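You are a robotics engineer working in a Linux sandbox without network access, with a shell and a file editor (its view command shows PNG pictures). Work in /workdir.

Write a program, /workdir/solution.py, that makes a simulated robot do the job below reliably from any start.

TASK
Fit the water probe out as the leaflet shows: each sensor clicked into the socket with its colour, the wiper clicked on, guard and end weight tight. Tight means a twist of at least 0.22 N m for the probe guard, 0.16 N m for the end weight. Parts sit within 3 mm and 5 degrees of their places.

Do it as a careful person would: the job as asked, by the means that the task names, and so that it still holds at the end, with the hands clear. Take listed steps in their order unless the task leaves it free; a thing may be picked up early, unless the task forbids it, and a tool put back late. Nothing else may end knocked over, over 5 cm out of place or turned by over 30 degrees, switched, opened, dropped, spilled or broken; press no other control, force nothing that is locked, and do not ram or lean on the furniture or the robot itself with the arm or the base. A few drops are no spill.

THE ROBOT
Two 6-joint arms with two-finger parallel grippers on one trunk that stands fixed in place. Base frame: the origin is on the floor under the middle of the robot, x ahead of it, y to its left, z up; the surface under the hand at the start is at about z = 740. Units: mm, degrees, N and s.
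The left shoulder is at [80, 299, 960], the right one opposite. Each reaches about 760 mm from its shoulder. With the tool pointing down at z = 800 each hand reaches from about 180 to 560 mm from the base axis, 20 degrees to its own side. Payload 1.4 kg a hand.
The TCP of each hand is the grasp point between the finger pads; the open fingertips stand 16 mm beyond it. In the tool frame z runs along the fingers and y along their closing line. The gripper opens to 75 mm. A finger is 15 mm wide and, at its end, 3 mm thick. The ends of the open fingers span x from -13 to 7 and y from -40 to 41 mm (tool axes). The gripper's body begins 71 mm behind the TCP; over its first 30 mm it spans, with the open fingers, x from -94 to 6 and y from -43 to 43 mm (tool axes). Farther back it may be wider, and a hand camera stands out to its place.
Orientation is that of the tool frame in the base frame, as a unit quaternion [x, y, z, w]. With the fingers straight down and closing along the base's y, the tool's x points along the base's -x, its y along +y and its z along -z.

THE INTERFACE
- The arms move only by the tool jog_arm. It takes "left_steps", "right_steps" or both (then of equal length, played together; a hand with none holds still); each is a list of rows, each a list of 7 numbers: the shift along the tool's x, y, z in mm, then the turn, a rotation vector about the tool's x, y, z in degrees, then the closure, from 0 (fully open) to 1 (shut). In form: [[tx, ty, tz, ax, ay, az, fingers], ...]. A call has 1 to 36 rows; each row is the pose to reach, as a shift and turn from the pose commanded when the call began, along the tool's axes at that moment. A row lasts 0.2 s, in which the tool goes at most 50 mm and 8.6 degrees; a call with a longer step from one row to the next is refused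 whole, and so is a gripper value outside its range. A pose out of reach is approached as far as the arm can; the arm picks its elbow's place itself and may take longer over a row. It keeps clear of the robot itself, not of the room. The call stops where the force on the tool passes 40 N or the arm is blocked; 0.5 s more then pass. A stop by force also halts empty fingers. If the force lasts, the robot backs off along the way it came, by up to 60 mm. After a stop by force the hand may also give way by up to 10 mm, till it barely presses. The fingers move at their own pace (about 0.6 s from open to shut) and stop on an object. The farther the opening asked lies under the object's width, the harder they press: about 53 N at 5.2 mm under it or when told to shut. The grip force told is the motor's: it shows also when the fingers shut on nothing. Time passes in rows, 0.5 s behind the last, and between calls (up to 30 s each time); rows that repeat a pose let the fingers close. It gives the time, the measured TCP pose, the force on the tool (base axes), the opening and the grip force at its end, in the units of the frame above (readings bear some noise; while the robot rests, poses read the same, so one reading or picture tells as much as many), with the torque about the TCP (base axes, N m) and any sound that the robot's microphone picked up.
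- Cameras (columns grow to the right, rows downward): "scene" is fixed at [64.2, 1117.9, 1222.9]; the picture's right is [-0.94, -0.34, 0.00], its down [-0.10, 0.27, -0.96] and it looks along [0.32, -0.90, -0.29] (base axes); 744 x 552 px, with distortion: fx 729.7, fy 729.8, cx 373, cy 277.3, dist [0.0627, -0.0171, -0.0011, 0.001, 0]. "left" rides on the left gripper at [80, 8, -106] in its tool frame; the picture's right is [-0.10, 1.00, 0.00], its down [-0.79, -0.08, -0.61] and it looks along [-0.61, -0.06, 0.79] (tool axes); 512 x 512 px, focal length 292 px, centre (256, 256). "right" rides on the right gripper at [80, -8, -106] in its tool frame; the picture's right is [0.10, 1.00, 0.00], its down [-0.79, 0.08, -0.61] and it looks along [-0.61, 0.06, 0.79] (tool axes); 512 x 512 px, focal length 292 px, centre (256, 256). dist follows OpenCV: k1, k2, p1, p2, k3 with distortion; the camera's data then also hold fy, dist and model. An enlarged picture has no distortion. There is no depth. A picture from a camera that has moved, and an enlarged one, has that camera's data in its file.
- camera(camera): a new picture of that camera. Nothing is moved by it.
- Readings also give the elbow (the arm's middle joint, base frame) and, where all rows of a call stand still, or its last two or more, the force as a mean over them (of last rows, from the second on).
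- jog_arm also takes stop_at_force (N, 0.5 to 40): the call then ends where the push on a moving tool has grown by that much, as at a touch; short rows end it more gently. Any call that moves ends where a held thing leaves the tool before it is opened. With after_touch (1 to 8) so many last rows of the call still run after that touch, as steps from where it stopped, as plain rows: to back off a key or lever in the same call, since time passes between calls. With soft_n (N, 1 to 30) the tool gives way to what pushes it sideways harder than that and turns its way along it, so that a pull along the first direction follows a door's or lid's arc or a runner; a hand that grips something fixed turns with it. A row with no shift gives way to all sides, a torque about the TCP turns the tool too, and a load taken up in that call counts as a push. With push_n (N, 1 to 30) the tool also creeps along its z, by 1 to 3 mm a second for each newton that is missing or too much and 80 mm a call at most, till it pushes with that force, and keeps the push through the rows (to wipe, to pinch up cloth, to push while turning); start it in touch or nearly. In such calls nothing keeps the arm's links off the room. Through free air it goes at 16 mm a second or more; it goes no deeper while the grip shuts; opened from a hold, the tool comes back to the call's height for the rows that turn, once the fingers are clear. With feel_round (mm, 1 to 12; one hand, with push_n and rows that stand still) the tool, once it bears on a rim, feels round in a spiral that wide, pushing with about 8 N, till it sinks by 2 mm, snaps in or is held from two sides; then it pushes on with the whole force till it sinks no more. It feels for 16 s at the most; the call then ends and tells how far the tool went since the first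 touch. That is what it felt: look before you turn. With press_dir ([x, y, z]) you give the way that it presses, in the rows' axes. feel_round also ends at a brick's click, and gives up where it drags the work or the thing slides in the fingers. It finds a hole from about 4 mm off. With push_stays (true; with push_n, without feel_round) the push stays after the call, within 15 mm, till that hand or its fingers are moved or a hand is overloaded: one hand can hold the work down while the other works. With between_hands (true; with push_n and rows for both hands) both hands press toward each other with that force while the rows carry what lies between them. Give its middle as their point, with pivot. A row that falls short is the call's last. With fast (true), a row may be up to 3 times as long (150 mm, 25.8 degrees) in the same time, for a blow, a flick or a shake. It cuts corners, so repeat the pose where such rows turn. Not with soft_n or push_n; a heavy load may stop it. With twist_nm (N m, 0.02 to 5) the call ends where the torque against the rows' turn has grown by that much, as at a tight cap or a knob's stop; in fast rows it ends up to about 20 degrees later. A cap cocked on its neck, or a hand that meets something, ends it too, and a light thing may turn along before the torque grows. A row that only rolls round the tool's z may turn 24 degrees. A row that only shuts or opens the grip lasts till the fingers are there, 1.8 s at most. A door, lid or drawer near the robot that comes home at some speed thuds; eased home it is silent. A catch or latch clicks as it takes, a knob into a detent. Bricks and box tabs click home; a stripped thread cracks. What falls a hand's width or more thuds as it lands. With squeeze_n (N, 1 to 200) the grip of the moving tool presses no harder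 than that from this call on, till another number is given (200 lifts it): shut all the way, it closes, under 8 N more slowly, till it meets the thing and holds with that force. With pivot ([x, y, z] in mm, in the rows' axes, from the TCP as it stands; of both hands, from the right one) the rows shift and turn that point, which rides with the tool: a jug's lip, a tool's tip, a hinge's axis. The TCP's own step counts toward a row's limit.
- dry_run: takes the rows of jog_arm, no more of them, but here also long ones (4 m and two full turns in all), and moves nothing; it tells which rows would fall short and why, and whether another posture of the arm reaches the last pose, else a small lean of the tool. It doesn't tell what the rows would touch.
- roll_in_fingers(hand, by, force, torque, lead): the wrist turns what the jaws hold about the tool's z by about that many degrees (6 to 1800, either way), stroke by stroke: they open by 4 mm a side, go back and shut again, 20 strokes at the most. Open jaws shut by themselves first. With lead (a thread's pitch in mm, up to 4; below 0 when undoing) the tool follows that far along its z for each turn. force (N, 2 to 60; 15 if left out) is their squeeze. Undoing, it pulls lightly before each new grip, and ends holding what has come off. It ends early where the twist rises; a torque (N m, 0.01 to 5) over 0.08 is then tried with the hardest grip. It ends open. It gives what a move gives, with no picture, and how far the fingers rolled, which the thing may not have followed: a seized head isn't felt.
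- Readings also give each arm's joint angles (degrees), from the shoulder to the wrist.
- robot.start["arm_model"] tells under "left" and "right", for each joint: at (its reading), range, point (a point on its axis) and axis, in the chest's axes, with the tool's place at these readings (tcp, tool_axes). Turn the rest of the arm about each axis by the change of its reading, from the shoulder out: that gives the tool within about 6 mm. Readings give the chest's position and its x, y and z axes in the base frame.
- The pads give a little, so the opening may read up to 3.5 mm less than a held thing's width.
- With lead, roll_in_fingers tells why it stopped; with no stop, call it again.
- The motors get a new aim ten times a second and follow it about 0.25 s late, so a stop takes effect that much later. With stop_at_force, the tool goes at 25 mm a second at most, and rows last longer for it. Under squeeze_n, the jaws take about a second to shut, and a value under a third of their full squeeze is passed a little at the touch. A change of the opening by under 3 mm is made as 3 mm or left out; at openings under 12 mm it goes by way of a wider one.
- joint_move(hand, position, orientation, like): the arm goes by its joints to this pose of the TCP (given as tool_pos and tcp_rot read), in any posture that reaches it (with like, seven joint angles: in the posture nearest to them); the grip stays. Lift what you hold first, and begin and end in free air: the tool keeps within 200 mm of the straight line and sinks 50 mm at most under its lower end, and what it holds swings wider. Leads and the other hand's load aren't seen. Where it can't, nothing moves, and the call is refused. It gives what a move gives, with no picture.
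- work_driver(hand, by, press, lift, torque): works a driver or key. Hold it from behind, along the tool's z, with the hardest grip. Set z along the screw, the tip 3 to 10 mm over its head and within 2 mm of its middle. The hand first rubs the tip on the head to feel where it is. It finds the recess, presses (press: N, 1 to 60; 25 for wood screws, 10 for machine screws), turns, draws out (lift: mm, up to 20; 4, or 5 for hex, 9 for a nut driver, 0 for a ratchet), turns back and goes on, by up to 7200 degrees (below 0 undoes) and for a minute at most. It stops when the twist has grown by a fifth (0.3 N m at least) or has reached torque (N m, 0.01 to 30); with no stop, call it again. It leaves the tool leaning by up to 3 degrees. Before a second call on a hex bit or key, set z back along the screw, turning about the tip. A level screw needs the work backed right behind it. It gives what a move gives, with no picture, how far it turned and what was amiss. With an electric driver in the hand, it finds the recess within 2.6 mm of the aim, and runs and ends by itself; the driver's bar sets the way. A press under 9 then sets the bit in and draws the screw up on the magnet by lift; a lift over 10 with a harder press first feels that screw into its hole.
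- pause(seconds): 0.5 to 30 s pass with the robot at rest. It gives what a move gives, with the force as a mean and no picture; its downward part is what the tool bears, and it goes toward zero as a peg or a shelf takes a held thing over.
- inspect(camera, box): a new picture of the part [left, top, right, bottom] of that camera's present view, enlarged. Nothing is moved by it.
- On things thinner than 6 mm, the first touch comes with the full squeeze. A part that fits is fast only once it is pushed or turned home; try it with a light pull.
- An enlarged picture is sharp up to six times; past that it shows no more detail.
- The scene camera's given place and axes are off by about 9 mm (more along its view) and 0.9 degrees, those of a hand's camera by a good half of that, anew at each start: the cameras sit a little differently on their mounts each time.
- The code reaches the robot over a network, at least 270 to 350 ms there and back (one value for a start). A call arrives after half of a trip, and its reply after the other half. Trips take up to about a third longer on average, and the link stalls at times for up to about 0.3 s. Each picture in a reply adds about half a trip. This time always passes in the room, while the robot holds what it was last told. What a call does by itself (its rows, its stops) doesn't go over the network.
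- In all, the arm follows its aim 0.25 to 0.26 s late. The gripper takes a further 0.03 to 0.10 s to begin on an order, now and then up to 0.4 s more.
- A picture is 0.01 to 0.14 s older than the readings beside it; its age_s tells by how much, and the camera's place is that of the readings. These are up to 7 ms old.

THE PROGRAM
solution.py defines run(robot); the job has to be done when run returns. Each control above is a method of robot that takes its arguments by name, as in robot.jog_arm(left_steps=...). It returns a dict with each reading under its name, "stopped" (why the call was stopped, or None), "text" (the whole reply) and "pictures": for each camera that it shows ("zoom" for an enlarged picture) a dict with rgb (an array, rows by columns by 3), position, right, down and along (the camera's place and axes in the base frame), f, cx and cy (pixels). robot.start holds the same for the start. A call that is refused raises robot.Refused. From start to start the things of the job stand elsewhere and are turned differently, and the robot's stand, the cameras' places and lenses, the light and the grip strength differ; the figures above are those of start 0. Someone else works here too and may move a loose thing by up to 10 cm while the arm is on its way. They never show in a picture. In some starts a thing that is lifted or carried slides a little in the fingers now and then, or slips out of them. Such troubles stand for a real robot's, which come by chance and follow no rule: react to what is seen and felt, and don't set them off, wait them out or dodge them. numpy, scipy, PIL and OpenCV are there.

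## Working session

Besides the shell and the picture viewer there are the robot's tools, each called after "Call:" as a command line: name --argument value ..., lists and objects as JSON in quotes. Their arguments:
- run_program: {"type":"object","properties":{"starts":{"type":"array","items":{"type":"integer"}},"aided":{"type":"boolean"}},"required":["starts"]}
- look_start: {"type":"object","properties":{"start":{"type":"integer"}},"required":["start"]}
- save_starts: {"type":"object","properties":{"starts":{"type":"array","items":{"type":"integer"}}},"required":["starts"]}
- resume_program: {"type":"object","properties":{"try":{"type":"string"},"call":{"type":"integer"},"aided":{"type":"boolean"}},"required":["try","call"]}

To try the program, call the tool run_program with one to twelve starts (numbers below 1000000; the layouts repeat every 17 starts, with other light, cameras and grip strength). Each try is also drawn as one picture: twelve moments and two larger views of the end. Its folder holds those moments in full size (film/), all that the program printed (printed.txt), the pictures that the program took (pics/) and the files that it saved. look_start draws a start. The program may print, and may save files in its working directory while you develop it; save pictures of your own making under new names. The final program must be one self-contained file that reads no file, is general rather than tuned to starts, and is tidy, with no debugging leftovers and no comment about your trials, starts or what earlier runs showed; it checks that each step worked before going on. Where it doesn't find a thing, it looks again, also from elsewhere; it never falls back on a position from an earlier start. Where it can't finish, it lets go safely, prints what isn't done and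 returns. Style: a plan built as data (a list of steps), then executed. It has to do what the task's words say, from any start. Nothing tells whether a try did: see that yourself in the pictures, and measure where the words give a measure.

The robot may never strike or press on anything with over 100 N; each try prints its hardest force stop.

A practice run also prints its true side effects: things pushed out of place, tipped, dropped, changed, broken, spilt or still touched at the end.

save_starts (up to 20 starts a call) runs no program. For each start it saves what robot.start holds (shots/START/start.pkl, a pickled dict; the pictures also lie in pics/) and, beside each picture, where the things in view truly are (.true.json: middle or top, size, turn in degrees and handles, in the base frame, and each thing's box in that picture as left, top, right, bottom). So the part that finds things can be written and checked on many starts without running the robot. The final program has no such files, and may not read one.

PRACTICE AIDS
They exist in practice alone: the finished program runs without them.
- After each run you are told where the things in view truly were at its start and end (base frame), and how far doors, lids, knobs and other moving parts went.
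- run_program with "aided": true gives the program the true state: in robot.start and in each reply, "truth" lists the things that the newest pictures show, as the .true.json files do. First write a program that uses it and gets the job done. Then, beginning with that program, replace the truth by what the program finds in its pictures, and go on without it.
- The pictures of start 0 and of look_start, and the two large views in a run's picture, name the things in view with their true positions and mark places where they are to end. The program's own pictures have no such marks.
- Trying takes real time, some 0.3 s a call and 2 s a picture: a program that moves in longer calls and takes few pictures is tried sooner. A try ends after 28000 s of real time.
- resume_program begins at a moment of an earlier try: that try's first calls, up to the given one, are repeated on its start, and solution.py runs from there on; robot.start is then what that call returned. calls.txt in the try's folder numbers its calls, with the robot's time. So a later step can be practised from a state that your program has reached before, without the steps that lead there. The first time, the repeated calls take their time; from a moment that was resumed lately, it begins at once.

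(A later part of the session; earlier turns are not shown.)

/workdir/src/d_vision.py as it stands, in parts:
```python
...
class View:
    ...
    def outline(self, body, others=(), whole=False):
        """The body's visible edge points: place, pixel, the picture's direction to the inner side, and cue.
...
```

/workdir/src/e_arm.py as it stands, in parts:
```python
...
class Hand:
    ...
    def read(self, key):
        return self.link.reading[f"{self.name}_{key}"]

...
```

```bash
cd /workdir && cat src/k_fit.py
```

```text
# ------------------------------------------------------------------ fitting the parts

THREAD_PITCH = 2.0
HARDEST_PUSH = 56
FINGERTIP = vec(6, 0, 16)


class Fitter(Handler):
    """Brings parts to the probe and makes them fast. seat_seen is where the last gauging saw the part's seat."""

    seat_seen = None

    def seat_of(self, name):
        return self.things[PROBE].pose @ KINDS[name].seat

    def see_probe(self, hand, also=(), near=None):
        """The probe's pose as this hand sees it from where it is, and the picture, which shows these bodies too.
        near is where it was last seen while the arm is bent by a load."""
        at = self.things[PROBE].pose if near is None else near
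        fitted = [KINDS[name] for name in self.fitted]
        whole = Group((self.things[PROBE].shape, pose()), *((part.shape, part.seat) for part in fitted))
        top = max([0] + [part.seat[2, 3] + 2 * part.middle[2] for part in fitted])
        low = min([max(top - 95, -28)] + [(body.pose - at)[2, 3] - 40 for body in also])
        rims = [28 * heading(azimuth) + z * UP for azimuth in range(0, 360, 45) for z in (low, top)]
        for radius, enough in ((6 if near is None else 10, 0.55), (14, 0.45)):
            seen = Body(whole, at, slack(radius, 0.4))
            view = hand.view(np.vstack([apply(at, rims), *map(around, also)]))
            view.blockers += [body for body in self.room.others(PROBE, *self.fitted) if body not in also]
            score = settle(view, seen, radius, also)
            note("probe", view, [seen, *also], hand, hand.load, round(score, 2), (seen.pose - at)[:3, 3], rotvec_of(seen.pose @ inv(at)), fitted=list(self.fitted))  # DEV
            if score > enough:
                view.blockers.append(seen)
                return seen.pose, view
        raise Trouble("the probe is not to be made out")

    def see_seat(self, hand):
        """Measures the load and its seat in one picture. Returns the seat's pose."""
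        part = KINDS[hand.load]
        probe, view = self.see_probe(hand, [Body(part.shape, hand.load_pose)])
        self.look_at_load(hand, view)
        say("rel", rel(hand, probe @ part.seat), true_rel(hand.load))  # DEV
        return probe @ part.seat

    def gauge(self, hand, name, highest):
        """How far above its seat the part sits. If it is not there, it counts as missing."""
        part = KINDS[name]
        probe, view = self.see_probe(hand, [self.things[name]])
        self.seat_seen = seat = probe @ part.seat
        trials = []
        for height, skew in itertools.product(np.arange(0, highest + 1, 1.5), part.skews):
            tilt = 0.4 + norm(skew[:2]) / 4
            trial = Body(part.shape, seat @ pose(height * UP, rotation(skew)), slack((0.5, 0.5, 1), (tilt, tilt, 3)))
            fit(view, trial, (1, 0.7, 0.5, 0.4))
            trials.append((view.agreement(trial)[0] - norm(skew) / 200, inv(seat) @ trial.pose))
        score, off = max(trials, key=lambda trial: trial[0])
        best = Body(part.shape, seat @ off)  # DEV
        note("gauge", view, [best], hand, name, round(view.agreement(best)[0], 2), (inv(seat) @ best.pose)[:3, 3], rotvec_of(inv(seat) @ best.pose), true_rel(name))  # DEV
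        if score < 0.6:
            self.miss(name)
            return None
        self.things[name].pose = self.seat_of(name) @ upright(off[2, 3] * UP, azimuth_of(off[:3, 0]))
        return off[2, 3]

    def is_on_seat(self, name, highest):
        if name not in self.things:
            return False
        off = (inv(self.seat_of(name)) @ self.things[name].pose)[:3, 3]
        return norm(off[:2]) < 3 and -2 < off[2] < highest

    def tool_for(self, hand, seat, height):
        """The tool pose, turned least from the present one, that holds the load this high above its seat."""
        at, now = seat @ pose((0, 0, height)), hand.load_pose
        if KINDS[hand.load].is_round:
            at = pose(at[:3, 3], rotation(swing(now[:3, 2], at[:3, 2])) @ now[:3, :3])
        return at @ inv(hand.held)

    def align(self, hand, height):
        """Brings the load this high above its seat. Returns the seat.
        Each correction ends with the same little motion, so that the joints' friction stays alike."""
        for _ in range(6):
            seat = self.see_seat(hand)
            goal = self.tool_for(hand, seat, height)
            off = (goal @ hand.held - hand.load_pose)[:3, 3]
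            if norm(off[:2]) < 0.9 and abs(off[2]) < 2.5 and norm(rotvec_of(goal @ inv(hand.tool))) < 1.5:
                break
            hand.go(shifted(goal, 4 * UP + 2 * goal[:3, 1]), goal, stride=5)
        return seat

    def circle(self, hand, about, radius):
        """Bears down lightly and goes round this tool pose, so that the load drops into what it has just missed."""
        bearing = nudged(about, give(hand.side, about, -5 * UP))
        inward = azimuth_of(arm_base(hand.side) - about[:3, 3])
        hand.move(*(shifted(bearing, radius * heading(inward + turn)) for turn in range(-30, 390, 30)), bearing)
        hand.ease_off()

    def enter(self, hand, seat, gate, below):
        """Lets the load down through one of its gates, and on to below if nothing holds it up.
        What is to drop to its seat only has to be centred, as a fingertip may keep it from going in."""
        part = KINDS[hand.load]
        inside = max(gate - 2, (gate + part.rest) / 2)
        for radius in (0, 2, 3.5, 5, 6.5):
            if radius:
                self.circle(hand, self.tool_for(hand, seat, gate - 2), radius)
            self.lower(hand, self.tool_for(hand, seat, max(below, gate - 12)), step=4)
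            say("lowered", gate, radius, round(hand.height_over(seat), 1), hand.force, true_rel(hand.load))  # DEV
            if gate < part.blind:
                if hand.height_over(seat) < gate - 6:
                    return
                seat = shifted(seat, hand.force * (0.08, 0.08, 0))
                continue
            aside, height = hand.off(self.see_seat(hand))
            if height < inside and aside < 4.5 or part.let_go and radius and aside < 1.2:
                if below < gate - 12:
                    self.lower(hand, self.tool_for(hand, seat, below), step=12)
                return
            if aside > 2.5:
                hand.go(self.tool_for(hand, seat, gate + 6), stride=5)
                seat = self.align(hand, gate + 4)
        raise Trouble(f"the {hand.load} does not go in")

    def insert(self, hand):
        """Takes the load over its seat and down through its gates, till it rests."""
        name, part = hand.load, KINDS[hand.load]
        choice = seating(self.room, hand, name, hand.grip)
        if choice.ease <= 0:
            raise Trouble(f"the {name} cannot be brought to its place")
        seat = self.seat_of(name)
        self.travel(hand, shifted(choice.tool, (part.gates[0] + 20 - part.let_go) * UP))
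        for gate, below in zip(part.gates, [gate + 4 for gate in part.gates[1:]] + [part.rest - 1.5]):
            if gate > part.blind:
                seat = self.align(hand, gate + 4)
            self.enter(hand, seat, gate, below)

    def press(self, hand):
        """Pushes straight down, harder and harder, till it clicks or gives way; then takes the push back.
        The arm bends more than its readings tell, so the camera keeps the tool on its line.
        Returns whether the load may have latched, as it has not merely slid."""
        line, eased, gone = hand.tool, hand.aim, np.zeros(3)
        first = probe = self.see_probe(hand)[0]
        try:
            for force in range(4, HARDEST_PUSH, 4):
                harder = nudged(hand.aim, give(hand.side, line, -4 * UP))
                if self.link.heard_click() or hand.move(shifted(harder, -0.8 * gone * (1, 1, 0)), stride=2, turn=1):
                    break
                probe, depth = self.see_probe(hand, near=probe)[0], gone[2]
                gone = (first @ inv(probe) @ hand.tool - line)[:3, 3]
                say("press", force, (hand.tool - line)[:3, 3], "true", gone, hand.force, self.link.heard_click())  # DEV
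                if norm(gone[:2]) > 6 or depth - gone[2] > 2:
                    return False
                if force > 8 and depth - gone[2] > 0.65:
                    break
            return True
        finally:
            hand.move(shifted(eased, min(gone[2], 0) * UP), stride=4)

    def resists_pull(self, hand):
        """Whether the load stays where it is at a light pull."""
        line, eased, before = hand.tool, hand.aim, self.see_probe(hand)[0]
        hand.move(shifted(line, 8 * UP), stride=2)
        risen = (before @ inv(self.see_probe(hand, near=before)[0]) @ hand.tool - line)[2, 3]
        say("pull", round(risen, 2), hand.force, true_rel(hand.load))  # DEV
        hand.move(eased, stride=2)
        return risen < 0.8 and not self.link.heard_pop()

    def find_again(self, name):
        """Looks for a part that is not where it was: first on the probe, then on the table."""
        part = KINDS[name]
        self.things[name] = Body(part.shape, self.seat_of(name))
        choice = best_of(seating(self.room, hand, name, grip) for hand in self.hands for grip in part.grips)
        if choice:
            self.travel(choice.hand, self.stand_off(choice, name, 45, 15))
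        if not choice or self.gauge(choice.hand, name, part.gates[-1]) is None:
            self.search([thing for thing in LOOSE if thing not in self.fitted], fallen=name)
        if name not in self.things:
            raise Trouble(f"the {name} is nowhere to be seen")

    def height_of(self, hand, name, highest=9):
        height = self.gauge(hand, name, highest)
        if height is None:
            raise Trouble(f"the {name} is not on the probe")
        return height

    def tamp(self, name):
        """Presses the ring down with a fingertip on either side of the neck. Returns the hand."""
        seat = self.seat_of(name)
        self.things[name] = Body(KINDS[name].shape, seat)
        choice = best_of(holding(self.room, hand, name, seat, grip) for hand in self.hands for grip in TAMPS)
        if choice is None:
            raise Trouble(f"the {name} cannot be reached")
        hand = choice.hand
        hand.closure = 1 - choice.grip.opening / 75
        self.travel(hand, shifted(choice.tool, 28 * UP))
        tool = self.see_probe(hand)[0] @ inv(self.things[PROBE].pose) @ choice.tool
        self.reach(hand, shifted(tool, 24 * UP))
        self.lower(hand, shifted(tool, -11 * UP), step=4)
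        hand.go(shifted(tool, 28 * UP), stride=12)
        return hand

    def slip_on(self, name):
        """Lets the ring go over the neck, down which it slides; if it sticks, it is pressed down."""
        if not self.is_on_seat(name, 25):
            hand = self.take(name)
            say("engagement", apply(inv(hand.held), FINGERTIP)[2])  # DEV
            if apply(inv(hand.held), FINGERTIP)[2] < 1.2:
                self.put_down(hand, hand.origin)
                raise Trouble(f"the {name} sits too deep in the fingers")
            self.insert(hand)
            self.let_go(hand, self.seat_of(name), 14)
            height = self.gauge(hand, name, 24)
            if height is not None and height < 1.5:
                return
        if self.height_of(self.tamp(name), name, 24) > 1.5:
            raise Trouble(f"the {name} is stuck on the neck")

    def square_up(self, hand, name):
        """Turns a part that is not round, and the shaft under it, till it points the way that the leaflet shows."""
        for _ in range(3):
            off = inv(self.seat_of(name)) @ self.things[name].pose
            skew = azimuth_of(off[:3, 0])
            if KINDS[name].is_round or abs(skew) < 2:
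                return
            self.reach(hand, self.seat_seen @ off @ hand.grip.tool)
            hand.set_gap(0)
            hand.move(turned(hand.aim, -skew * UP, self.seat_seen[:3, 3]), rest=1)
            hand.set_gap(hand.grip.opening)
            self.withdraw(hand)
            self.height_of(hand, name)

    def click_in(self, name):
        """Sets the part into its socket and presses till it is heard to click or resists a pull."""
        if self.link.heard_click() and self.is_on_seat(name, 2):
            return
        hand = self.take(name)
        self.link.sounds = ""
        self.insert(hand)
        for _ in range(5):
            may_hold = self.press(hand)
            clicked = self.link.heard_click()
            aside, height = (0, 0) if clicked else hand.off(self.see_seat(hand))
            if aside > 4.5:
                break
            if clicked or may_hold and height < 2.5 and self.resists_pull(hand):
                self.let_go(hand, self.seat_of(name))
                if self.height_of(hand, name) < (2 if clicked else 0.9) and not self.link.heard_pop():
                    return self.square_up(hand, name)
                break
            self.link.sounds = ""
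        raise Trouble(f"the {name} has not clicked in")

    def turn(self, hand, axis, angle, **options):
        """Turns the command clockwise about the vertical through axis, following the thread down."""
        turns = np.linspace(0, angle, 1 + int(np.ceil(angle / 7)))[1:]
        return hand.move(*(shifted(turned(hand.aim, -turn * UP, axis), -turn / 360 * THREAD_PITCH * UP)
                           for turn in turns), turn=7.1, **options)

    def tighten(self, hand, axis, twist):
        """Turns on in small steps. Returns whether the torque has shown well over this twist several times."""
        shown = 0
        for _ in range(10):
            self.turn(hand, axis, 3, rest=2)
            shown += hand.twist_about(axis) > twist + 0.2
            say("twist", round(hand.twist_about(axis), 2))  # DEV
            if shown == 3:
                return True
        return False

    def screw_on(self, name):
        """Sets the part on its thread, turns it a little so that it stays, and screws it home."""
        part, hand = KINDS[name], None
        if not self.is_on_seat(name, part.rest + 1):
            hand = self.take(name)
            self.insert(hand)
            axis = hand.load_pose[:3, 3]
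            ahead = [turned(hand.tool, -turn * UP, axis) for turn in range(5, 50, 5)]
            self.turn(hand, axis, 5 * np.cumprod(self.room.ease(hand, ahead, 75) > 10).sum() + 1)
            self.let_go(hand, self.seat_of(name) @ pose((0, 0, part.rest)))
        self.screw_home(name, hand)

    def screw_home(self, name, hand):
        """Turns the part stroke by stroke till it is down on its seat and tight."""
        part = KINDS[name]
        sweep = best_of(sweeps(self.room, self.hands, name, hand))
        if sweep is None:
            raise Trouble(f"there is no room to turn the {name}")
        hand, axis = sweep.hand, self.seat_of(name)[:3, 3]
        hand.closure, start = 0, shifted(sweep.tool, part.rest * UP)
        self.travel(hand, backed(start, 50, 10))
        self.reach(hand, backed(start, 15, 0), tries=1)
        tight = False
        for _ in range(int(3 * 360 * part.rest / THREAD_PITCH / sweep.goal)):
            height = self.height_of(hand, name)
            if tight and height < 1.2:
                return self.withdraw(hand)
            axis = self.seat_seen[:3, 3]
            start = shifted(sweep.tool, axis - self.seat_of(name)[:3, 3] + height * UP)
            self.reach(hand, start, within=1.2, tries=2)
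            hand.set_gap(0, squeeze_n=150 * part.twist + 5)
            stopped = self.turn(hand, axis, sweep.goal, twist_nm=0.3)
            left = sweep.goal - wrap(azimuth_of(start[:3, 1]) - azimuth_of(hand.tool[:3, 1]))
            say("stroke", hand.gap, round(left), round(hand.twist_about(axis), 2), bool(stopped), true_rel(name))  # DEV
            tight = bool(stopped) and left > 30 and self.tighten(hand, axis, part.twist)
            hand.set_gap(75)
            back = wrap(azimuth_of(start[:3, 1]) - azimuth_of(hand.tool[:3, 1]))
            way_back = [turned(start, -turn * UP, axis) for turn in np.linspace(back, 0, 2 + int(back / 6))]
            hand.move(*way_back, turn=7.1, rest=1)
        raise Trouble(f"the {name} does not get tight")

    def tick_off(self, name):
        self.fitted.append(name)
        self.things[name].pose = self.seat_of(name)

    def get_free(self):
        """Opens empty fingers and takes them out of whatever they were at."""
        for hand in self.hands:
            if hand.load is None and hand.closure > 0.9:
                hand.set_gap(min(hand.gap + 20, 75), squeeze_n=200)
                self.withdraw(hand)

    def stand_back(self):
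        """Puts back what a hand still holds, and parks the hands."""
        for hand in 2 * self.hands:
            with contextlib.suppress(Trouble):
                if hand.load:
                    self.put_down(hand, hand.origin)
        self.get_free()
        for hand in self.hands:
            with contextlib.suppress(Trouble):
                self.drive(hand, lookout(hand, 50))
```

```bash
cd /workdir && cat src/d_vision.py src/c_parts.py src/l_main.py
```

```text
# ------------------------------------------------------------------ fitting shapes to pictures

class Body:
    """A shape at a pose. slack gives how far a fit may shift (mm) and turn (degrees) it, as a
    6 x 6 covariance in base axes; a body without slack stays where it is."""

    def __init__(self, shape, at, slack=None):
        self.shape, self.pose, self.slack = shape, at.copy(), slack


def slack(shift, turn, axes=np.eye(3)):
    both = np.kron(np.eye(2), axes)
    return both @ np.diag(np.r_[np.ones(3) * shift, np.ones(3) * turn] ** 2) @ both.T


def sample(image, pixels):
    at = pixels.astype(np.float32)
    return cv2.remap(image, at[..., 0], at[..., 1], cv2.INTER_LINEAR, borderMode=cv2.BORDER_REPLICATE)


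class View:
    """A picture without distortion, with the camera's pose and the bodies that may hide things in it."""

    def __init__(self, picture):
        self.f, self.centre = picture["f"], vec(picture["cx"], picture["cy"]) - 0.5
        rgb = np.ascontiguousarray(picture["rgb"], np.uint8)
        if picture.get("dist") is not None:
            ideal = np.array([[self.f, 0, self.centre[0]], [0, self.f, self.centre[1]], [0, 0, 1]])
            real = ideal.copy()
            real[1, 1] = picture.get("fy", self.f)
            rgb = cv2.undistort(rgb, real, vec(*picture["dist"]), None, ideal)
        axes = np.column_stack([picture["right"], picture["down"], picture["along"]])
        self.pose = pose(picture["position"], Rotation.from_matrix(axes).as_matrix())
        self.rgb, self.size = rgb, vec(rgb.shape[1], rgb.shape[0])
        self.tone = np.sqrt(rgb.astype(np.float32) + 4) * 12
        self.blockers, self._blurred = [], {}

    @property
    def eye(self):
        return self.pose[:3, 3]

    def blurred(self, sigma):
        sigma = max(round(sigma * 2) / 2, 0.8)
        if sigma not in self._blurred:
            self._blurred[sigma] = cv2.GaussianBlur(self.tone, (0, 0), sigma)
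        return self._blurred[sigma]

    def paint(self, cue):
        """For each pixel, from 0 to 1, whether it has the cue's colour, taking the table's as neutral."""
        tint = self.rgb / np.median(self.rgb[::4, ::4].reshape(-1, 3), axis=0).clip(20)
        level = tint.mean(2)
        if cue is DARK:
            return np.clip((0.78 - level) / 0.2, 0, 1).astype(np.float32)
        chroma = (tint - level[..., None]) / (level[..., None] + 0.15)
        amount = chroma @ cue
        pure = amount > 0.88 * np.linalg.norm(chroma, axis=2)
        return (pure * np.clip((amount - 0.15) / 0.15, 0, 1)).astype(np.float32)

    def roughness(self, pixels):
        return abs(sample(self.blurred(1), pixels[None]) - sample(self.blurred(2.5), pixels[None]))[0].max(1)

    def is_blank(self, body):
        """Whether the picture shows no edges where the body has none."""
        blank = body.shape.blank
        return not blank or np.percentile(self.roughness(self.project(apply(body.pose, blank))), 85) < 2.5

    def like_table(self, pixels):
        """Whether the picture is even around each pixel, and about as bright as most of it is."""
        rough = np.max([self.roughness(pixels + step) for step in itertools.product((-4, 0, 4), repeat=2)], axis=0)
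        level = sample(self.tone, pixels[None])[0].mean(1) / np.median(self.tone[::4, ::4])
        return (rough < 3) & (abs(level - 1) < 0.15)

    def depth(self, points):
        return (np.asarray(points) - self.eye) @ self.pose[:3, 2]

    def project(self, points):
        local = apply(inv(self.pose), points)
        return self.centre + self.f * local[..., :2] / np.maximum(local[..., 2:], 1)

    def contains(self, pixels, border=3):
        return ((pixels > border) & (pixels < self.size - 1 - border)).all(-1)

    def hidden(self, points, bodies=()):
        hidden = np.zeros(len(points), bool)
        for body in [*self.blockers, *bodies]:
            back = inv(body.pose)
            hidden |= body.shape.hides(apply(back, self.eye), apply(back, points), 0.6)
        return hidden

    def outline(self, body, others=(), whole=False):
        """The body's visible edge points: place, pixel, the picture's direction to the inner side, and cue.
        whole keeps those too that are outside the picture or behind other things."""
        rows, seen = body.shape.edges(apply(inv(body.pose), self.eye))
        rows = rows[seen]
        points, axes = apply(body.pose, rows[:, :3]), body.pose[:3, :3]
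        pixels = self.project(points)
        tangent = self.project(points + 0.1 * rows[:, 3:6] @ axes.T) - pixels
        inner = self.project(points + 0.1 * rows[:, 6:9] @ axes.T) - pixels
        length = np.maximum(np.linalg.norm(tangent, axis=1, keepdims=True), 1e-9)
        normal = tangent[:, ::-1] * [1, -1] / length
        normal *= np.where((normal * inner).sum(1, keepdims=True) < 0, -1, 1)
        depth = self.depth(points)
        keep = (depth > 20) & (length[:, 0] * depth > 0.015 * self.f)
        if not whole:
            keep &= self.contains(pixels) & ~self.hidden(points, [other for other in others if other is not body])
        return points[keep], pixels[keep], normal[keep], rows[keep, 9:]

    def contrast(self, pixels, normal, cues, reach):
        """How strong an edge there is at each offset along each normal."""
        step = max(0.5, reach / 12)
        offsets = np.arange(-np.ceil(reach / step) - 2, np.ceil(reach / step) + 3) * step
        sigma = max(step, 0.8)
        grid = pixels[:, None] + offsets[None, :, None] * normal[:, None]
        profile = np.mean([sample(self.blurred(sigma), grid + aside * normal[:, None, ::-1] * [1, -1])
                           for aside in (-2 * sigma, 0, 2 * sigma)], axis=0)
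        slope = (profile[:, 2:] - profile[:, :-2]) * (1.25 * np.hypot(sigma, 0.8) / step)
        strength = np.where(cues.any(1)[:, None], np.einsum("nkc,nc->nk", slope, cues).clip(0),
                            np.linalg.norm(slope, axis=2))
        return offsets[1:-1], strength

    def match(self, pixels, normal, cues, reach):
        """The offset of the likeliest edge along each normal, and how far it can be trusted."""
        offsets, strength = self.contrast(pixels, normal, cues, reach)
        before, here, after = strength[:, :-2], strength[:, 1:-1], strength[:, 2:]
        trust = np.where((here > before) & (here >= after), here ** 2 / (here ** 2 + 14 ** 2), 0)
        best = (trust * np.exp(-0.7 * (offsets[1:-1] / reach) ** 2)).argmax(1)
        pick = np.arange(len(best)), best
        bend = np.minimum(before[pick] - 2 * here[pick] + after[pick], -1e-6)
        fine = np.clip(0.5 * (before[pick] - after[pick]) / bend, -0.5, 0.5)
        return offsets[1:-1][best] + fine * (offsets[1] - offsets[0]), trust[pick]

    def agreement(self, body, others=(), within=0.5):
        """The share of the body's outline that the picture shows, and the number of points tried."""
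        points, pixels, normal, cues = self.outline(body, others)
        if len(points) < 8:
            return 0.0, len(points)
        reach = max(1.2, within * self.f / np.median(self.depth(points)))
        offset, trust = self.match(pixels, normal, cues, 1.5 * reach)
        return float(np.mean((abs(offset) < reach) & (trust > 0.2))), len(points)


def nudged(at, change):
    return shifted(turned(at, change[3:], at[:3, 3]), change[:3])


def fit(view, body, reaches):
    """Moves the body, within its slack, till its outline lies on the picture's edges.
    Each round looks for edges within the next reach (mm)."""
    prior, moved = np.linalg.inv(body.slack), np.zeros(6)
    for reach in reaches:
        points, pixels, normal, cues = view.outline(body)
        if len(points) < 4:
            return
        depth = view.depth(points)
        span = max(2.0, reach * view.f / np.median(depth))
        offsets, trust = view.match(pixels, normal, cues, span)
        slant = -(normal * (pixels - view.centre)).sum(1) / view.f
        pull = np.column_stack([normal, slant]) @ view.pose[:3, :3].T * (view.f / depth)[:, None]
        rows = np.hstack([pull, np.radians(np.cross(points - body.pose[:3, 3], pull))])
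        change = np.zeros(6)
        for width in (1.0, 0.6, 0.35, 0.25, 0.2):
            weight = trust / (1 + ((offsets - rows @ change) / (width * span)) ** 2) ** 2 / (0.4 * span) ** 2
            weighted = rows.T * weight
            change = np.linalg.solve(prior + weighted @ rows, weighted @ offsets - prior @ moved)
        moved += change
        body.pose = nudged(body.pose, change)


def slide(view, body, radius, others=()):
    """The sideways shift of the body, within radius (mm), at which its outline suits the picture best."""
    points, pixels, normal, cues = view.outline(body, others)
    if len(points) < 8:
        return np.zeros(3)
    depth = np.median(view.depth(points))
    span = radius * view.f / depth
    step = max(1.0, span / 28)
    shifts = np.mgrid[-28:29, -28:29].reshape(2, -1).T * span / 28
    some = slice(None, None, 1 + len(points) // 160)
    scores = edge_score(view, pixels[None, some] + shifts[:, None], normal[None, some], cues[some], step).mean(1)
    best = shifts[(scores * np.exp(-0.15 * (shifts ** 2).sum(1) / span ** 2)).argmax()]
    return view.pose[:3, :2] @ best * depth / view.f


def edge_score(view, pixels, normal, cues, sigma):
    """The edge strength, from 0 to 1, for each trial (first axis) under each of its points (second axis)."""
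    sigma = max(sigma, 1.0)
    sides = [sample(view.blurred(sigma), pixels + 1.5 * sigma * aside)
             for aside in (normal, -normal, normal[..., ::-1] * [1, -1], normal[..., ::-1] * [-1, 1])]
    across, lengthwise = sides[0] - sides[1], sides[2] - sides[3]
    strength = np.where(cues.any(-1), (across * cues).sum(-1), np.linalg.norm(across, axis=-1))
    strength = (strength - np.linalg.norm(lengthwise, axis=-1)).clip(0)
    return strength / (strength + 12) * view.contains(pixels)


def settle(view, body, radius, others=(), depths=(0,)):
    """Finds the body within radius (mm) of its pose, trying each of the depths. Returns the agreement."""
    fixed = [Body(other.shape, other.pose) for other in others]
    ray = unit(body.pose[:3, 3] - view.eye)
    trials = []
    for depth in depths:
        trial = Body(body.shape, shifted(body.pose, depth * ray), body.slack)
        trial.pose = shifted(trial.pose, slide(view, trial, radius, fixed))
        seen = copy.copy(view)
        seen.blockers = view.blockers + fixed
        fit(seen, trial, [r for r in (4, 3, 2.2, 1.5, 1, 0.7, 0.5, 0.4) if r < max(1.6, radius / 3)])
        trials.append((view.agreement(trial, fixed)[0], trial.pose))
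    score, body.pose = max(trials, key=lambda trial: trial[0])
    return score



def scan(view, shape, rests, middle, radius, grain, cue=None):
    """Poses with their scores, the likeliest first, of a shape that lies on the table within radius (mm) of middle,
    in one of the rest poses. With a cue, only the outline of the patches of that colour counts."""
    cell = 12 * grain
    steps = np.arange(-np.ceil(radius / cell - 0.5), np.ceil(radius / cell - 0.5) + 1) * cell
    shifts = np.array([(x, y, 0) for x in range(-6, 6) for y in range(-6, 6)]) * grain
    paint = None if cue is None else cv2.GaussianBlur(view.paint(cue), (0, 0), 0.3 * grain * view.f / 500)
    found = []
    for spot in (vec(middle[0] + x, middle[1] + y, 0) for x in steps for y in steps
                 if np.hypot(x, y) < radius + cell / 2):
        centre = spot + UP * TABLE
        scale = view.f / max(view.depth(centre), 1)
        if view.depth(centre) < 60 or not view.contains(view.project(centre), -cell * scale):
            continue
        for rest in rests:
            at = shifted(rest, spot)
            points, _, normal, cues = view.outline(Body(shape, at), whole=True)
            chosen = np.ones(len(points), bool) if cue is None or cue is DARK else cues @ cue > 0.99
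            if cue is DARK:
                beyond = view.eye + 3 * (points - 3 * normal @ view.pose[:3, :2].T - view.eye)
                chosen &= ~shape.hides(apply(inv(at), view.eye), apply(inv(at), beyond), 0)
            chosen = np.flatnonzero(chosen)[::1 + chosen.sum() // 56]
            if len(chosen) < 8 or len(points) < 0.25 * shape.count():
                continue
            trials = view.project(points[chosen] + shifts[:, None])
            if cue is None:
                values = edge_score(view, trials, normal[None, chosen], cues[chosen], 0.5 * grain * scale)
            else:
                aside = 0.6 * grain * scale * normal[chosen]
                inner = sample(paint, trials + aside) * view.contains(trials)
                if inner.max() < 0.3:
                    break
                values = inner - sample(paint, trials - aside) * view.contains(trials)
            best = values.mean(1).argmax()
            shown = ~view.hidden(points[chosen] + shifts[best])
            found.append((float((values[best] * shown).mean()), shifted(at, shifts[best])))
    tried = []
    for score, at in sorted(found, key=lambda trial: -trial[0]):
        centre = apply(at, shape.skin().mean(0))
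        if all(norm(centre - other) > 4 * grain for other in tried):
            tried.append(centre)
            yield score, at

# ------------------------------------------------------------------ the kit
# Every part has its origin at the foot of its axis, with z up as it is fitted.

TABLE = 740.0
CUES = {"red": unit((2, -1, -1)), "blue": unit((-1, -0.15, 1.15)), "yellow": unit((1, 0.7, -1.7)),
        "green": unit((-1.2, 1.6, -0.4)), "orange": unit((1, 0, -1))}
DARK = unit((-1, -1, -1))
COLOURS = ("blue", "red", "green", "yellow")
PROBE_HEIGHT = 110.0
SOCKETS = {colour: 16.6 * heading(45 + 90 * k)[:2] for k, colour in enumerate(COLOURS)}


def probe_shape(turned_parts=True):
    """The probe in its clamp; the origin is the middle of the face with the sockets."""
    shape = Shape()
    shape.flank(24.5, -23, -12, DARK).circle(24.55, -0.15, DARK, facing=-1).solid(Tube(24.5, -25, -0.3))
    shape.circle(24.5, -25.05, CUES["blue"], (1, -1), facing=1)
    shape.flank(29, -63, -27, CUES["blue"]).circle(29, -64.4, CUES["blue"], (-1, 1), facing=1)
    shape.flank(37.1, -100, -66).circle(37.1, -100.7, facing=1)
    shape.solid(Tube(29, -64.4, -25)).solid(Tube(37.1, -100.7, -64.4))
    if turned_parts:
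        for colour, at in SOCKETS.items():
            shape.circle(7.77, 0, CUES[colour], (-1, 0), at).circle(4.8, 0, CUES[colour], (1, 0), at)
        shape.rectangle((-69.3, 69.3), (-49.7, 49.7), -100.7)
        shape.solid(box((-69.3, 69.3), (-49.7, 49.7), (-110, -100.7))).solid(box((-25, 12), (-58, -30), (-95, -64)))
    return shape


def holder_shape():
    return Shape().block((-115, 115), (-28, 28), (0, 25.7), NO_CUE)


def leaflet_shape():
    """A card that leans back along its y: the lower part of its outline, and its grey panel."""
    shape, up = Shape(4), unit((0, 140, 262))
    for (left, right), (low, high), cue in (((-210, 210), (0, 110), NO_CUE), ((105, 196), (31, 96), DARK)):
        corners = (left, high), (left, low), (right, low), (right, high)
        a, b, c, d = (vec(x, -95, 3) + rise * up for x, rise in corners)
        shape.line(a, b, cue, EX).line(b, c, cue, up).line(c, d, cue, -EX)
    shape.line(d, a, DARK, -up)
    return shape.solid(Hull([(x, y, z) for x in (-209, 209) for y, z in ((-95, 0), (96, 0), (46, 264))]))


def plug_shape():
    """The brass plug at the foot of a sensor or of the wiper shaft."""
    shape = Shape(1.0).flank(3.83, 2, 11.5, CUES["yellow"]).circle(3.72, 0.8, CUES["yellow"], (-1, 1), facing=1)
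    return shape.circle(6, 12, inner=(-1, 1), facing=1).solid(Tube(3.7, 0.8, 12))


def sensor_shape(colour):
    shape, cue = plug_shape(), CUES[colour]
    shape.flank(6, 13, 34).flank(5.92, 35, 69, cue).circle(5.92, 34.3, cue, (-1, 1), facing=1)
    if colour in ("green", "yellow"):
        shape.circle(5.92, 69.7, cue, (0, -1), facing=1).flank(6, 70, 75).solid(Tube(5.9, 69, 78))
    else:
        shape.circle(5.92, 69.4, cue, (-1, -1), facing=-1).solid(Tube(4.2, 69, 78))
    return shape.solid(Tube(5.9, 12, 69))


def shaft_shape():
    shape = plug_shape().flank(6, 13, 92).circle(6, 94, facing=-1).flank(3, 95, 100)
    return shape.solid(Tube(5.95, 12, 94)).solid(Tube(3, 94, 102))


def brush_shape():
    """A hub with an arm along x, under which the bristles hang."""
    shape = Shape(0.7).flank(7, 15.5, 26).circle(7, 14.92, inner=(-1, 1), facing=1)
    shape.circle(7, 24, DARK, (0, 1), facing=1).circle(6.11, 27.95, facing=-1)
    shape.solid(Tube(6.98, 14.92, 27)).solid(Tube(6.09, 27, 27.95))
    shape.cushion((6, 20.47), (-3.43, 3.43), (16.92, 25.9), joined=[(0, 0)])
    return shape.cushion((10.63, 20.14), (-2.7, 2.7), (0.13, 16.92), joined=[(2, 1)])


def ring_shape():
    shape, cue = Shape(), CUES["orange"]
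    shape.flank(30, 1, 10, cue).circle(30, 0, cue, (-1, 1), facing=1).circle(30, 11, cue, (-1, -1), facing=-1)
    shape.circle(25.3, 1, cue, (1, 1), facing=-1).circle(25.3, 9.9, cue, (1, -1), facing=1)
    return shape.solid(Tube(30, 0, 11, bore=26.5))


def guard_shape():
    """Two bands joined by bars; the top one is the longer and has the narrower bore."""
    shape = Shape().solid(Tube(28.87, 0, 100, bore=25)).solid(Tube(28.87, 100, 132, bore=22))
    for low, high in ((0, 26), (100, 132)):
        shape.flank(28.87, low + 1, high - 1).circle(28.87, low, inner=(-1, 1)).circle(28.87, high, inner=(-1, -1))
    return shape.circle(25, 0).circle(22, 132)


def weight_shape():
    shape = Shape().flank(27.85, 9, 17).circle(27.85, 8.25, inner=(-1, 1)).circle(27.85, 18.3, facing=-1)
    shape.circle(25.9, 20.9).flank(20.45, 1.5, 7).circle(19.1, 0, inner=(-1, 1))
    shape.blank = [radius * heading(azimuth) + 21 * UP for radius in (4, 9, 14) for azimuth in range(0, 360, 30)]
    return shape.solid(Tube(27.82, 8.25, 18.3)).solid(Tube(25.87, 18.3, 20.9)).solid(Tube(19.07, 0, 8.25))


@functools.cache
def finger_shape(gap):
    """The gripper in the tool frame."""
    shape = Shape(0.6)
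    for side in (-1, 1):
        def at(*points):
            return [(x, side * (gap / 2 + y), z) for x, y, z in points]
        shape.line(*at((5.8, 3.22, 13), (5.8, 6.31, -4)), DARK, -side * EY)
        shape.line(*at((6, 6.79, -10), (5.8, 17.79, -36)), DARK, -side * EY)
        shape.line(*at((-7.8, -0.3, 12), (-46, 2.05, -30)), DARK, side * EY)
        shape.line(*at((4.9, 0.6, 15.75), (6.5, 2, 14.06)), DARK, -UP)
        tip = [(x, y, 16) for x in (6, -7) for y in (0, 2.8)]
        knee = [(x, y, -9) for x in (6, -27) for y in (0.5, 6.8)]
        root = [(x, y, -62) for x in (6, -75) for y in (2, 28)]
        shape.solid(Hull(at(*tip, *knee))).solid(Hull(at(*knee, *root)))
    return shape.solid(box((-94, 6), (-45, 45), (-101, -62)))



# ------------------------------------------------------------------ the job

ATTEMPTS = 6
Step = collections.namedtuple("Step", "part action")


def make_plan(probe):
    """The leaflet's steps, for the probe at this pose. Far sockets are filled before near ones."""
    sensors = sorted(SENSORS, key=lambda name: -norm((probe @ KINDS[name].seat)[:3, 3] - arm_base(1)))
    return [Step(RING, Fitter.slip_on),
            *(Step(sensor, Fitter.click_in) for sensor in sensors),
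            Step(SHAFT, Fitter.click_in),
            Step(BRUSH, Fitter.click_in),
            Step(GUARD, Fitter.screw_on),
            Step(WEIGHT, Fitter.screw_on)]


def carry_out(bench, step):
    """Does one step of the plan, taking it up again from where things stand if its checks fail."""
    for attempt in range(1, ATTEMPTS + 1):
        checkpoint(bench.link.robot, bench, step.part); say("STEP", step.part, round(_time.process_time()), bench.link.reading["t"])  # DEV
        try:
            bench.get_free()
            if step.part not in bench.things and all(hand.load != step.part for hand in bench.hands):
                bench.find_again(step.part)
            step.action(bench, step.part)
            return bench.tick_off(step.part)
        except Trouble as trouble:
            say("TROUBLE", trouble, true_rel(step.part))  # DEV
            if attempt == ATTEMPTS:
                raise
            print(f"Trying again: {trouble}.")


def run(robot):
    bench = begin(robot, *RESUME, Fitter) if RESUME else Fitter(robot)  # DEV
    try:
        if not RESUME:  # DEV
            bench.get_bearings()
            bench.search(LOOSE)
        for step in make_plan(bench.things[PROBE].pose):
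            if step.part in bench.fitted: continue  # DEV
            carry_out(bench, step)
    except (Trouble, robot.Refused) as trouble:
        print(f"Stopped: {trouble}.")
    except Exception: say(traceback.format_exc()[-900:]); print("CRASH")  # DEV
    bench.stand_back()
    left = [name for name in PARTS if name not in bench.fitted]
    print(f"Not done: {', '.join(left)}." if left else "The probe is fitted out.")
    save_log()  # DEV
```

```bash
cd /workdir && cat src/b_shapes.py && cat cal_guard2.py t_sw.py t_ck.py
```

```text
# ------------------------------------------------------------------ shapes
# A shape holds the edges that a camera can see of a thing, blank points where it sees none, and the solids
# that hide or block.
# An edge's cue is the colour that its inner side has more of; without a cue any contrast counts.

NO_CUE = np.zeros(3)


class Tube:
    """A cylinder along z, hollow if it has a bore."""

    def __init__(self, radius, low, high, at=(0, 0), bore=0):
        self.radius, self.low, self.high, self.at, self.bore = radius, low, high, vec(*at), bore

    def _span(self, start, step, radius):
        p, d = start[:2] - self.at, step[:, :2]
        a = np.maximum((d * d).sum(1), 1e-9)
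        b = d @ p / a
        half = np.sqrt(np.maximum(b * b - (p @ p - radius ** 2) / a, 0))
        return -b - half, -b + half

    def hides(self, eye, points, margin):
        step = points - eye
        dz = np.where(abs(step[:, 2]) < 1e-6, 1e-6, step[:, 2])
        ends = np.sort([(self.low - margin - eye[2]) / dz, (self.high + margin - eye[2]) / dz], axis=0)
        enter, leave = self._span(eye, step, self.radius + margin)
        enter, leave = np.maximum(np.maximum(enter, ends[0]), 0), np.minimum(np.minimum(leave, ends[1]), 1)
        if not self.bore:
            return enter < leave
        bore_in, bore_out = self._span(eye, step, self.bore - margin)
        return (enter < leave) & ((enter < bore_in) | (leave > bore_out))

    def distance(self, points):
        r = np.linalg.norm(points[:, :2] - self.at, axis=1)
        r = np.maximum(r - self.radius, self.bore - r if self.bore else -np.inf)
        z = np.maximum(self.low - points[:, 2], points[:, 2] - self.high)
        return np.hypot(np.maximum(r, 0), np.maximum(z, 0)) + np.minimum(np.maximum(r, z), 0)

    def skin(self):
        return [vec(*self.at, z) + self.radius * heading(azimuth)
                for z in np.linspace(self.low, self.high, 2 + int((self.high - self.low) / 16))
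                for azimuth in range(0, 360, 30 if self.radius > 10 else 90)]


class Hull:
    """The convex hull of some corners."""

    def __init__(self, corners):
        self.corners = np.array(corners, float)
        self.planes = np.unique(ConvexHull(self.corners).equations.round(6), axis=0)

    def hides(self, eye, points, margin):
        height = self.planes[:, :3] @ eye + self.planes[:, 3] - margin
        rate = (points - eye) @ self.planes[:, :3].T
        rate = np.where(abs(rate) < 1e-9, 1e-9, rate)
        cross = -height / rate
        return np.where(rate < 0, cross, 0).max(1).clip(0) < np.where(rate > 0, cross, 1).min(1).clip(None, 1)

    def distance(self, points):
        return (points @ self.planes[:, :3].T + self.planes[:, 3]).max(1)

    def skin(self):
        return self.corners


def box(xs, ys, zs):
    return Hull([(x, y, z) for x in xs for y in ys for z in zs])


class Shape:
    def __init__(self, spacing=1.5):
        self.spacing, self.solids, self.flanks, self.fixed, self.blank = spacing, [], [], [], []

    def _shares(self, length, fewest):
        count = max(fewest, int(length / self.spacing))
        return (np.arange(count) + 0.5) / count

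    def solid(self, solid):
        self.solids.append(solid)
        return self

    def flank(self, radius, low, high, cue=NO_CUE, at=(0, 0)):
        """The two outlines of a cylinder."""
        self.flanks.append((radius, low + (high - low) * self._shares(high - low, 3), vec(*at), cue))
        return self

    def circle(self, radius, z, cue=NO_CUE, inner=(-1, 0), at=(0, 0), facing=0):
        """inner: the (radial, axial) way to the cue's side; facing: 1 for the near half only, -1 for the far."""
        angle = 2 * np.pi * self._shares(2 * np.pi * radius, 20)
        out = np.column_stack([np.cos(angle), np.sin(angle), 0 * angle])
        self.fixed.append(np.column_stack([vec(*at, z) + radius * out, np.cross(UP, out),
                                           inner[0] * out + inner[1] * UP, 0 * out + cue, facing * out]))
        return self

    def line(self, a, b, cue=NO_CUE, inner=UP, facing=(0, 0, 0)):
        a, b = vec(*a), vec(*b)
        share = self._shares(norm(b - a) / 2, 3)[:, None]
        self.fixed.append(np.hstack([a + share * (b - a), 0 * share + np.r_[unit(b - a), inner, cue, facing]]))
        return self

    def cushion(self, xs, ys, zs, cue=NO_CUE, joined=()):
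        """A block with rounded edges, which show only in its outline. joined are the (axis, end) of its faces
        that lie against something else."""
        spans, ways = np.array([xs, ys, zs], float), np.eye(3)
        for k, first, second in itertools.product(range(3), (0, 1), (0, 1)):
            faces = ((k + 1) % 3, first), ((k + 2) % 3, second)
            if not set(faces) & set(joined):
                corner = sum(spans[axis, end] * ways[axis] for axis, end in faces)
                inward = [(1 - 2 * end) * ways[axis] for axis, end in faces]
                for facing in inward:
                    self.line(*(corner + z * ways[k] for z in spans[k] + (0.8, -0.8)), cue, sum(inward), facing)
        return self.solid(box(xs, ys, zs))

    def rectangle(self, xs, ys, z, cue=NO_CUE, middle=(0, 0, 0)):
        corners = [vec(xs[0], ys[0], z), vec(xs[1], ys[0], z), vec(xs[1], ys[1], z), vec(xs[0], ys[1], z)]
        for a, b in zip(corners, corners[1:] + corners[:1]):
            self.line(a, b, cue, unit(middle - (a + b) / 2))
        return self

    def block(self, xs, ys, zs, cue):
        middle = np.mean([xs, ys, zs], axis=1)
        for x in xs:
            for y in ys:
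                self.line((x, y, zs[0]), (x, y, zs[1]), cue, unit(middle - (x, y, middle[2])))
        return self.rectangle(xs, ys, zs[0], cue, middle).rectangle(xs, ys, zs[1], cue, middle).solid(box(xs, ys, zs))

    def hides(self, eye, points, margin):
        hidden = np.zeros(len(points), bool)
        for solid in self.solids:
            hidden |= solid.hides(eye, points, margin)
        return hidden

    def distance(self, points):
        return np.min([solid.distance(points) for solid in self.solids], axis=0)

    @functools.cache
    def skin(self):
        return np.vstack([solid.skin() for solid in self.solids])

    @functools.cache
    def count(self):
        """The number of edge points."""
        return len(self.edges(100 * EX)[0])

    def edges(self, eye):
        """Rows of point, tangent, way to the inner side and cue, and which of them the eye sees."""
        rows = list(self.fixed)
        for radius, heights, at, cue in self.flanks:
            offset = vec(*(eye[:2] - at), 0)
            spread = np.degrees(np.arccos(min(radius / max(norm(offset), 1e-6), 1)))
            for side in (-spread, spread):
                out = heading(azimuth_of(offset) + side)
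                row = np.tile(np.r_[vec(*at, 0) + radius * out, UP, -out, cue, 0, 0, 0], (len(heights), 1))
                row[:, 2] = heights
                rows.append(row)
        rows = np.vstack(rows)
        facing = ((eye - rows[:, :3]) * rows[:, 12:]).sum(1) >= 0
        return rows[:, :12], facing & ~self.hides(eye, rows[:, :3], -0.05)



class Group(Shape):
    """Shapes that are fixed to each other, each given with its pose."""

    def __init__(self, *members):
        self.members = members

    def hides(self, eye, points, margin):
        return np.any([shape.hides(apply(inv(at), eye), apply(inv(at), points), margin)
                       for shape, at in self.members], axis=0)

    def distance(self, points):
        return np.min([shape.distance(apply(inv(at), points)) for shape, at in self.members], axis=0)

    @functools.cache
    def skin(self):
        return np.vstack([apply(at, shape.skin()) for shape, at in self.members])

    def edges(self, eye):
        parts = []
        for shape, at in self.members:
            rows, seen = shape.edges(apply(inv(at), eye))
            rows, turn = rows[seen], at[:3, :3].T
            parts.append(np.hstack([apply(at, rows[:, :3]), rows[:, 3:6] @ turn, rows[:, 6:9] @ turn, rows[:, 9:]]))
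        rows = np.vstack(parts)
        return rows, ~self.hides(eye, rows[:, :3], -0.35)
exec(open("/workdir/t_ck.py").read())
from scipy.optimize import minimize
data=[]
for d in sorted(glob.glob('/workdir/runs/06[25]*')):
    if d.endswith('75'): continue
    LL=[e for e in pickle.load(open(d+'/log.pkl','rb')) if e['name']==GUARD and e['tag'] in('load','look')]
    loads=[e for e in LL if e['tag']=='load']; looks=[e for e in LL if e['tag']=='look']
    for e in [loads[0],loads[-3],looks[-2]]:
        rgb=cv2.imdecode(e['jpg'],1)[...,::-1]; P=e['pose']
        v=View(dict(rgb=rgb,f=e['f'],cx=e['centre'][0]+.5,cy=e['centre'][1]+.5,position=P[:3,3],right=P[:3,0],down=P[:3,1],along=P[:3,2]))
        v.blockers=[Body(finger_shape(round(e['gap'])),e['tool'])]
        if v.agreement(Body(KINDS[GUARD].shape,e['poses'][0]))[0]>0.52: data.append([v,e['poses'][0],e['tag']])
print(len(data))
names='R r0 z0 rn zn bore zb h1 h2 rt zt bore2 L'.split()
def make(p):
    R,r0,z0,rn,zn,bore,zb,h1,h2,rt,zt,bore2,L=p
    s=Shape().solid(Tube(R-.02,1,h1-.3,bore=25)).solid(Tube(R-.6,0.3,100,bore=25)).solid(Tube(R-.02,h2+.3,L-1,bore=22)).solid(Tube(R-.6,100,L-.3,bore=22))
    s.flank(R,1,25).flank(R,101,131)
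    s.circle(r0,z0,facing=-1).circle(rn,zn,facing=1).circle(bore,zb).circle(R,h1).circle(R,h2).circle(rt,zt).circle(bore2,L)
    return s
def score(p,refit=True,keep=False):
    s=make(p); out=[]
    for d in data:
        b=Body(s,d[1],slack(1,1)); fit(d[0],b,(1,0.6,0.4))
        pts,px,n,c=d[0].outline(b); reach=max(1.2,0.5*d[0].f/np.median(d[0].depth(pts)))
        off,tr=d[0].match(px,n,c,2*reach); out.append(np.mean(tr*np.exp(-(off/reach)**2)))
        if keep: d[1]=b.pose; out[-1]=(out[-1],d[0].agreement(b)[0],d[2]=='load')
    return out if keep else np.mean(out)
p=np.array([28.87,28.87,0,28.87,0,25,0,26,100,28.87,132,22,132.]); best=score(p); print(best)
for step in (0.6,0.4,0.2):
    for k in range(len(p)):
        if names[k] in ('zb',): continue
        for sg in (-1,1):
            while True:
                q=p.copy(); q[k]+=sg*step; s=score(q)
                if s>best+2e-4: p,best=q,s
                else: break
    o=np.array(score(p,keep=True)); best=score(p)
    print(step,round(best,3),dict(zip(names,p.round(2).tolist())),'load',np.percentile(o[o[:,2]==1,1],[0,10,50]),'look',np.percentile(o[o[:,2]==0,1],[0,10,50]),flush=True)
exec(open("/workdir/t_ck.py").read())
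run='065_start75'; L=[e for e in pickle.load(open(f'/workdir/runs/{run}/log.pkl','rb')) if e['tag']=='load' and e['name']==GUARD]
shape=KINDS[GUARD].shape; held0=KINDS[GUARD].carries[4].tool; held0=inv(held0)
os.system('rm -rf /tmp/ckw/dbg')
for e in [e for e in L if e['n'] in (425,428,431,434,439,452)]:
    v,e=logged(run,e['n'],'load'); tool=e['tool']; pinch=along(tool,9); out=[]
    for angle in range(-70,71,10):
        seen=Body(shape,turned(tool@held0,angle*tool[:3,1],pinch)); lever=np.eye(6)
        lever[:3, 3:] = np.radians(np.cross(np.eye(3), seen.pose[:3, 3] - pinch).T)
        seen.slack = lever @ slack((4, 0.3, 4), (0.8, 3, 0.8), tool[:3, :3]) @ lever.T
        s=settle(v,seen,12); n=v.agreement(seen)[1]
        out.append((s,n,angle,seen))
    T=e['T']['probe guard']; print(e['n'],T['tilt'],T['centre'])
    for s,n,a,b in sorted(out,key=lambda o:-o[0]*o[1])[:5]:
        print('   ',round(s,2),n,a,rotvec_of(inv(tool)@b.pose@inv(held0)),'tilt',round(angle_between(b.pose[:3,2],UP)),along(b.pose,66), 'pinch',apply(inv(b.pose),pinch))
    import __main__; _N[0]=e['n']; dump('sw',v,[max(out,key=lambda o:o[0]*o[1])[3]])
"""load a checkpoint offline: B=load('056_start37',384)"""
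import glob,sys,os
os.makedirs('/tmp/ckw',exist_ok=True); os.chdir('/tmp/ckw')
src=''.join(open(f).read() for f in sorted(glob.glob('/workdir/src/[a-l]_*.py')))+open('/workdir/devhooks.py').read()+open('/workdir/expb.py').read()
exec(compile(src,'all','exec'),globals())
def load(run,n): return begin(object(),run,n,Fitter)
def logged(run,n,tag=None):
    e=[e for e in pickle.load(open(f'/workdir/runs/{run}/log.pkl','rb')) if e['n']==n and tag in(None,e['tag'])][0]
    rgb=cv2.imdecode(e['jpg'],1)[...,::-1]; P=e['pose']
    v=View(dict(rgb=rgb,f=e['f'],cx=e['centre'][0]+.5,cy=e['centre'][1]+.5,position=P[:3,3],right=P[:3,0],down=P[:3,1],along=P[:3,2]))
    v.blockers=[Body(finger_shape(round(e['gap'])),e['tool'])]
    return v,e
```

```bash
cd /workdir && python3 - <<'E'
s=open('cal_guard2.py').read()
s=s.replace("pts,px,n,c=d[0].outline(b); reach","pts,px,n,c=d[0].outline(b)\n        if len(pts)<20: return [(0,0,0)] if keep else 0\n        reach")
open('cal_guard2.py','w').write(s)
E
cat t_sw2.py; time timeout 560 python3 cal_guard2.py
```

```text
exec(open("/workdir/t_ck.py").read())
def show(v,b,out):
    im=(255*(v.rgb/255.)**0.55).astype(np.uint8); im=cv2.resize(im,None,fx=1.4,fy=1.4,interpolation=cv2.INTER_CUBIC)
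    points,pixels,normal,cues=v.outline(b); reach=max(1.2,0.5*v.f/np.median(v.depth(points)))
    off,trust=v.match(pixels,normal,cues,1.5*reach); ok=(abs(off)<reach)&(trust>0.2)
    for p,o,t in zip(pixels,ok,trust): cv2.circle(im,(int((p[0]+.5)*1.4*8),int((p[1]+.5)*1.4*8)),9,((0,255,0) if t>0.6 else (255,255,0)) if o else (255,0,0),-1,cv2.LINE_AA,3)
    cv2.imwrite(out,im[...,::-1]); print(reach,ok.mean())
if __name__=='__main__':
  for k,run in enumerate(['065_start68','065_start73']):
    L=[e for e in pickle.load(open(f'/workdir/runs/{run}/log.pkl','rb')) if e['tag']=='load' and e['name']==GUARD]
    e=L[0 if k==0 else 3]; v,e=logged(run,e['n'],'load'); show(v,Body(KINDS[GUARD].shape,e['poses'][0]),f'/workdir/tmp/g{k}.png')
60
0.5822415154879474
0.6 0.626 {'R': 28.87, 'r0': 28.87, 'z0': 0.6, 'rn': 28.87, 'zn': -0.6, 'bore': 25.0, 'zb': 0.0, 'h1': 25.4, 'h2': 100.0, 'rt': 28.87, 'zt': 132.6, 'bore2': 20.8, 'L': 132.0} load [0.53 0.68 0.74] look [0.78 0.8  0.85]
0.4 0.628 {'R': 28.87, 'r0': 28.87, 'z0': 0.6, 'rn': 28.87, 'zn': -1.0, 'bore': 25.0, 'zb': 0.0, 'h1': 25.4, 'h2': 100.0, 'rt': 28.87, 'zt': 132.6, 'bore2': 20.8, 'L': 132.0} load [0.6  0.68 0.77] look [0.73 0.76 0.85]
0.2 0.63 {'R': 28.87, 'r0': 28.67, 'z0': 0.6, 'rn': 28.87, 'zn': -1.0, 'bore': 25.0, 'zb': 0.0, 'h1': 25.4, 'h2': 100.0, 'rt': 28.87, 'zt': 132.6, 'bore2': 21.0, 'L': 131.8} load [0.66 0.69 0.76] look [0.72 0.76 0.86]
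real	0m51.262s
user	0m50.757s
sys	0m0.316s
```

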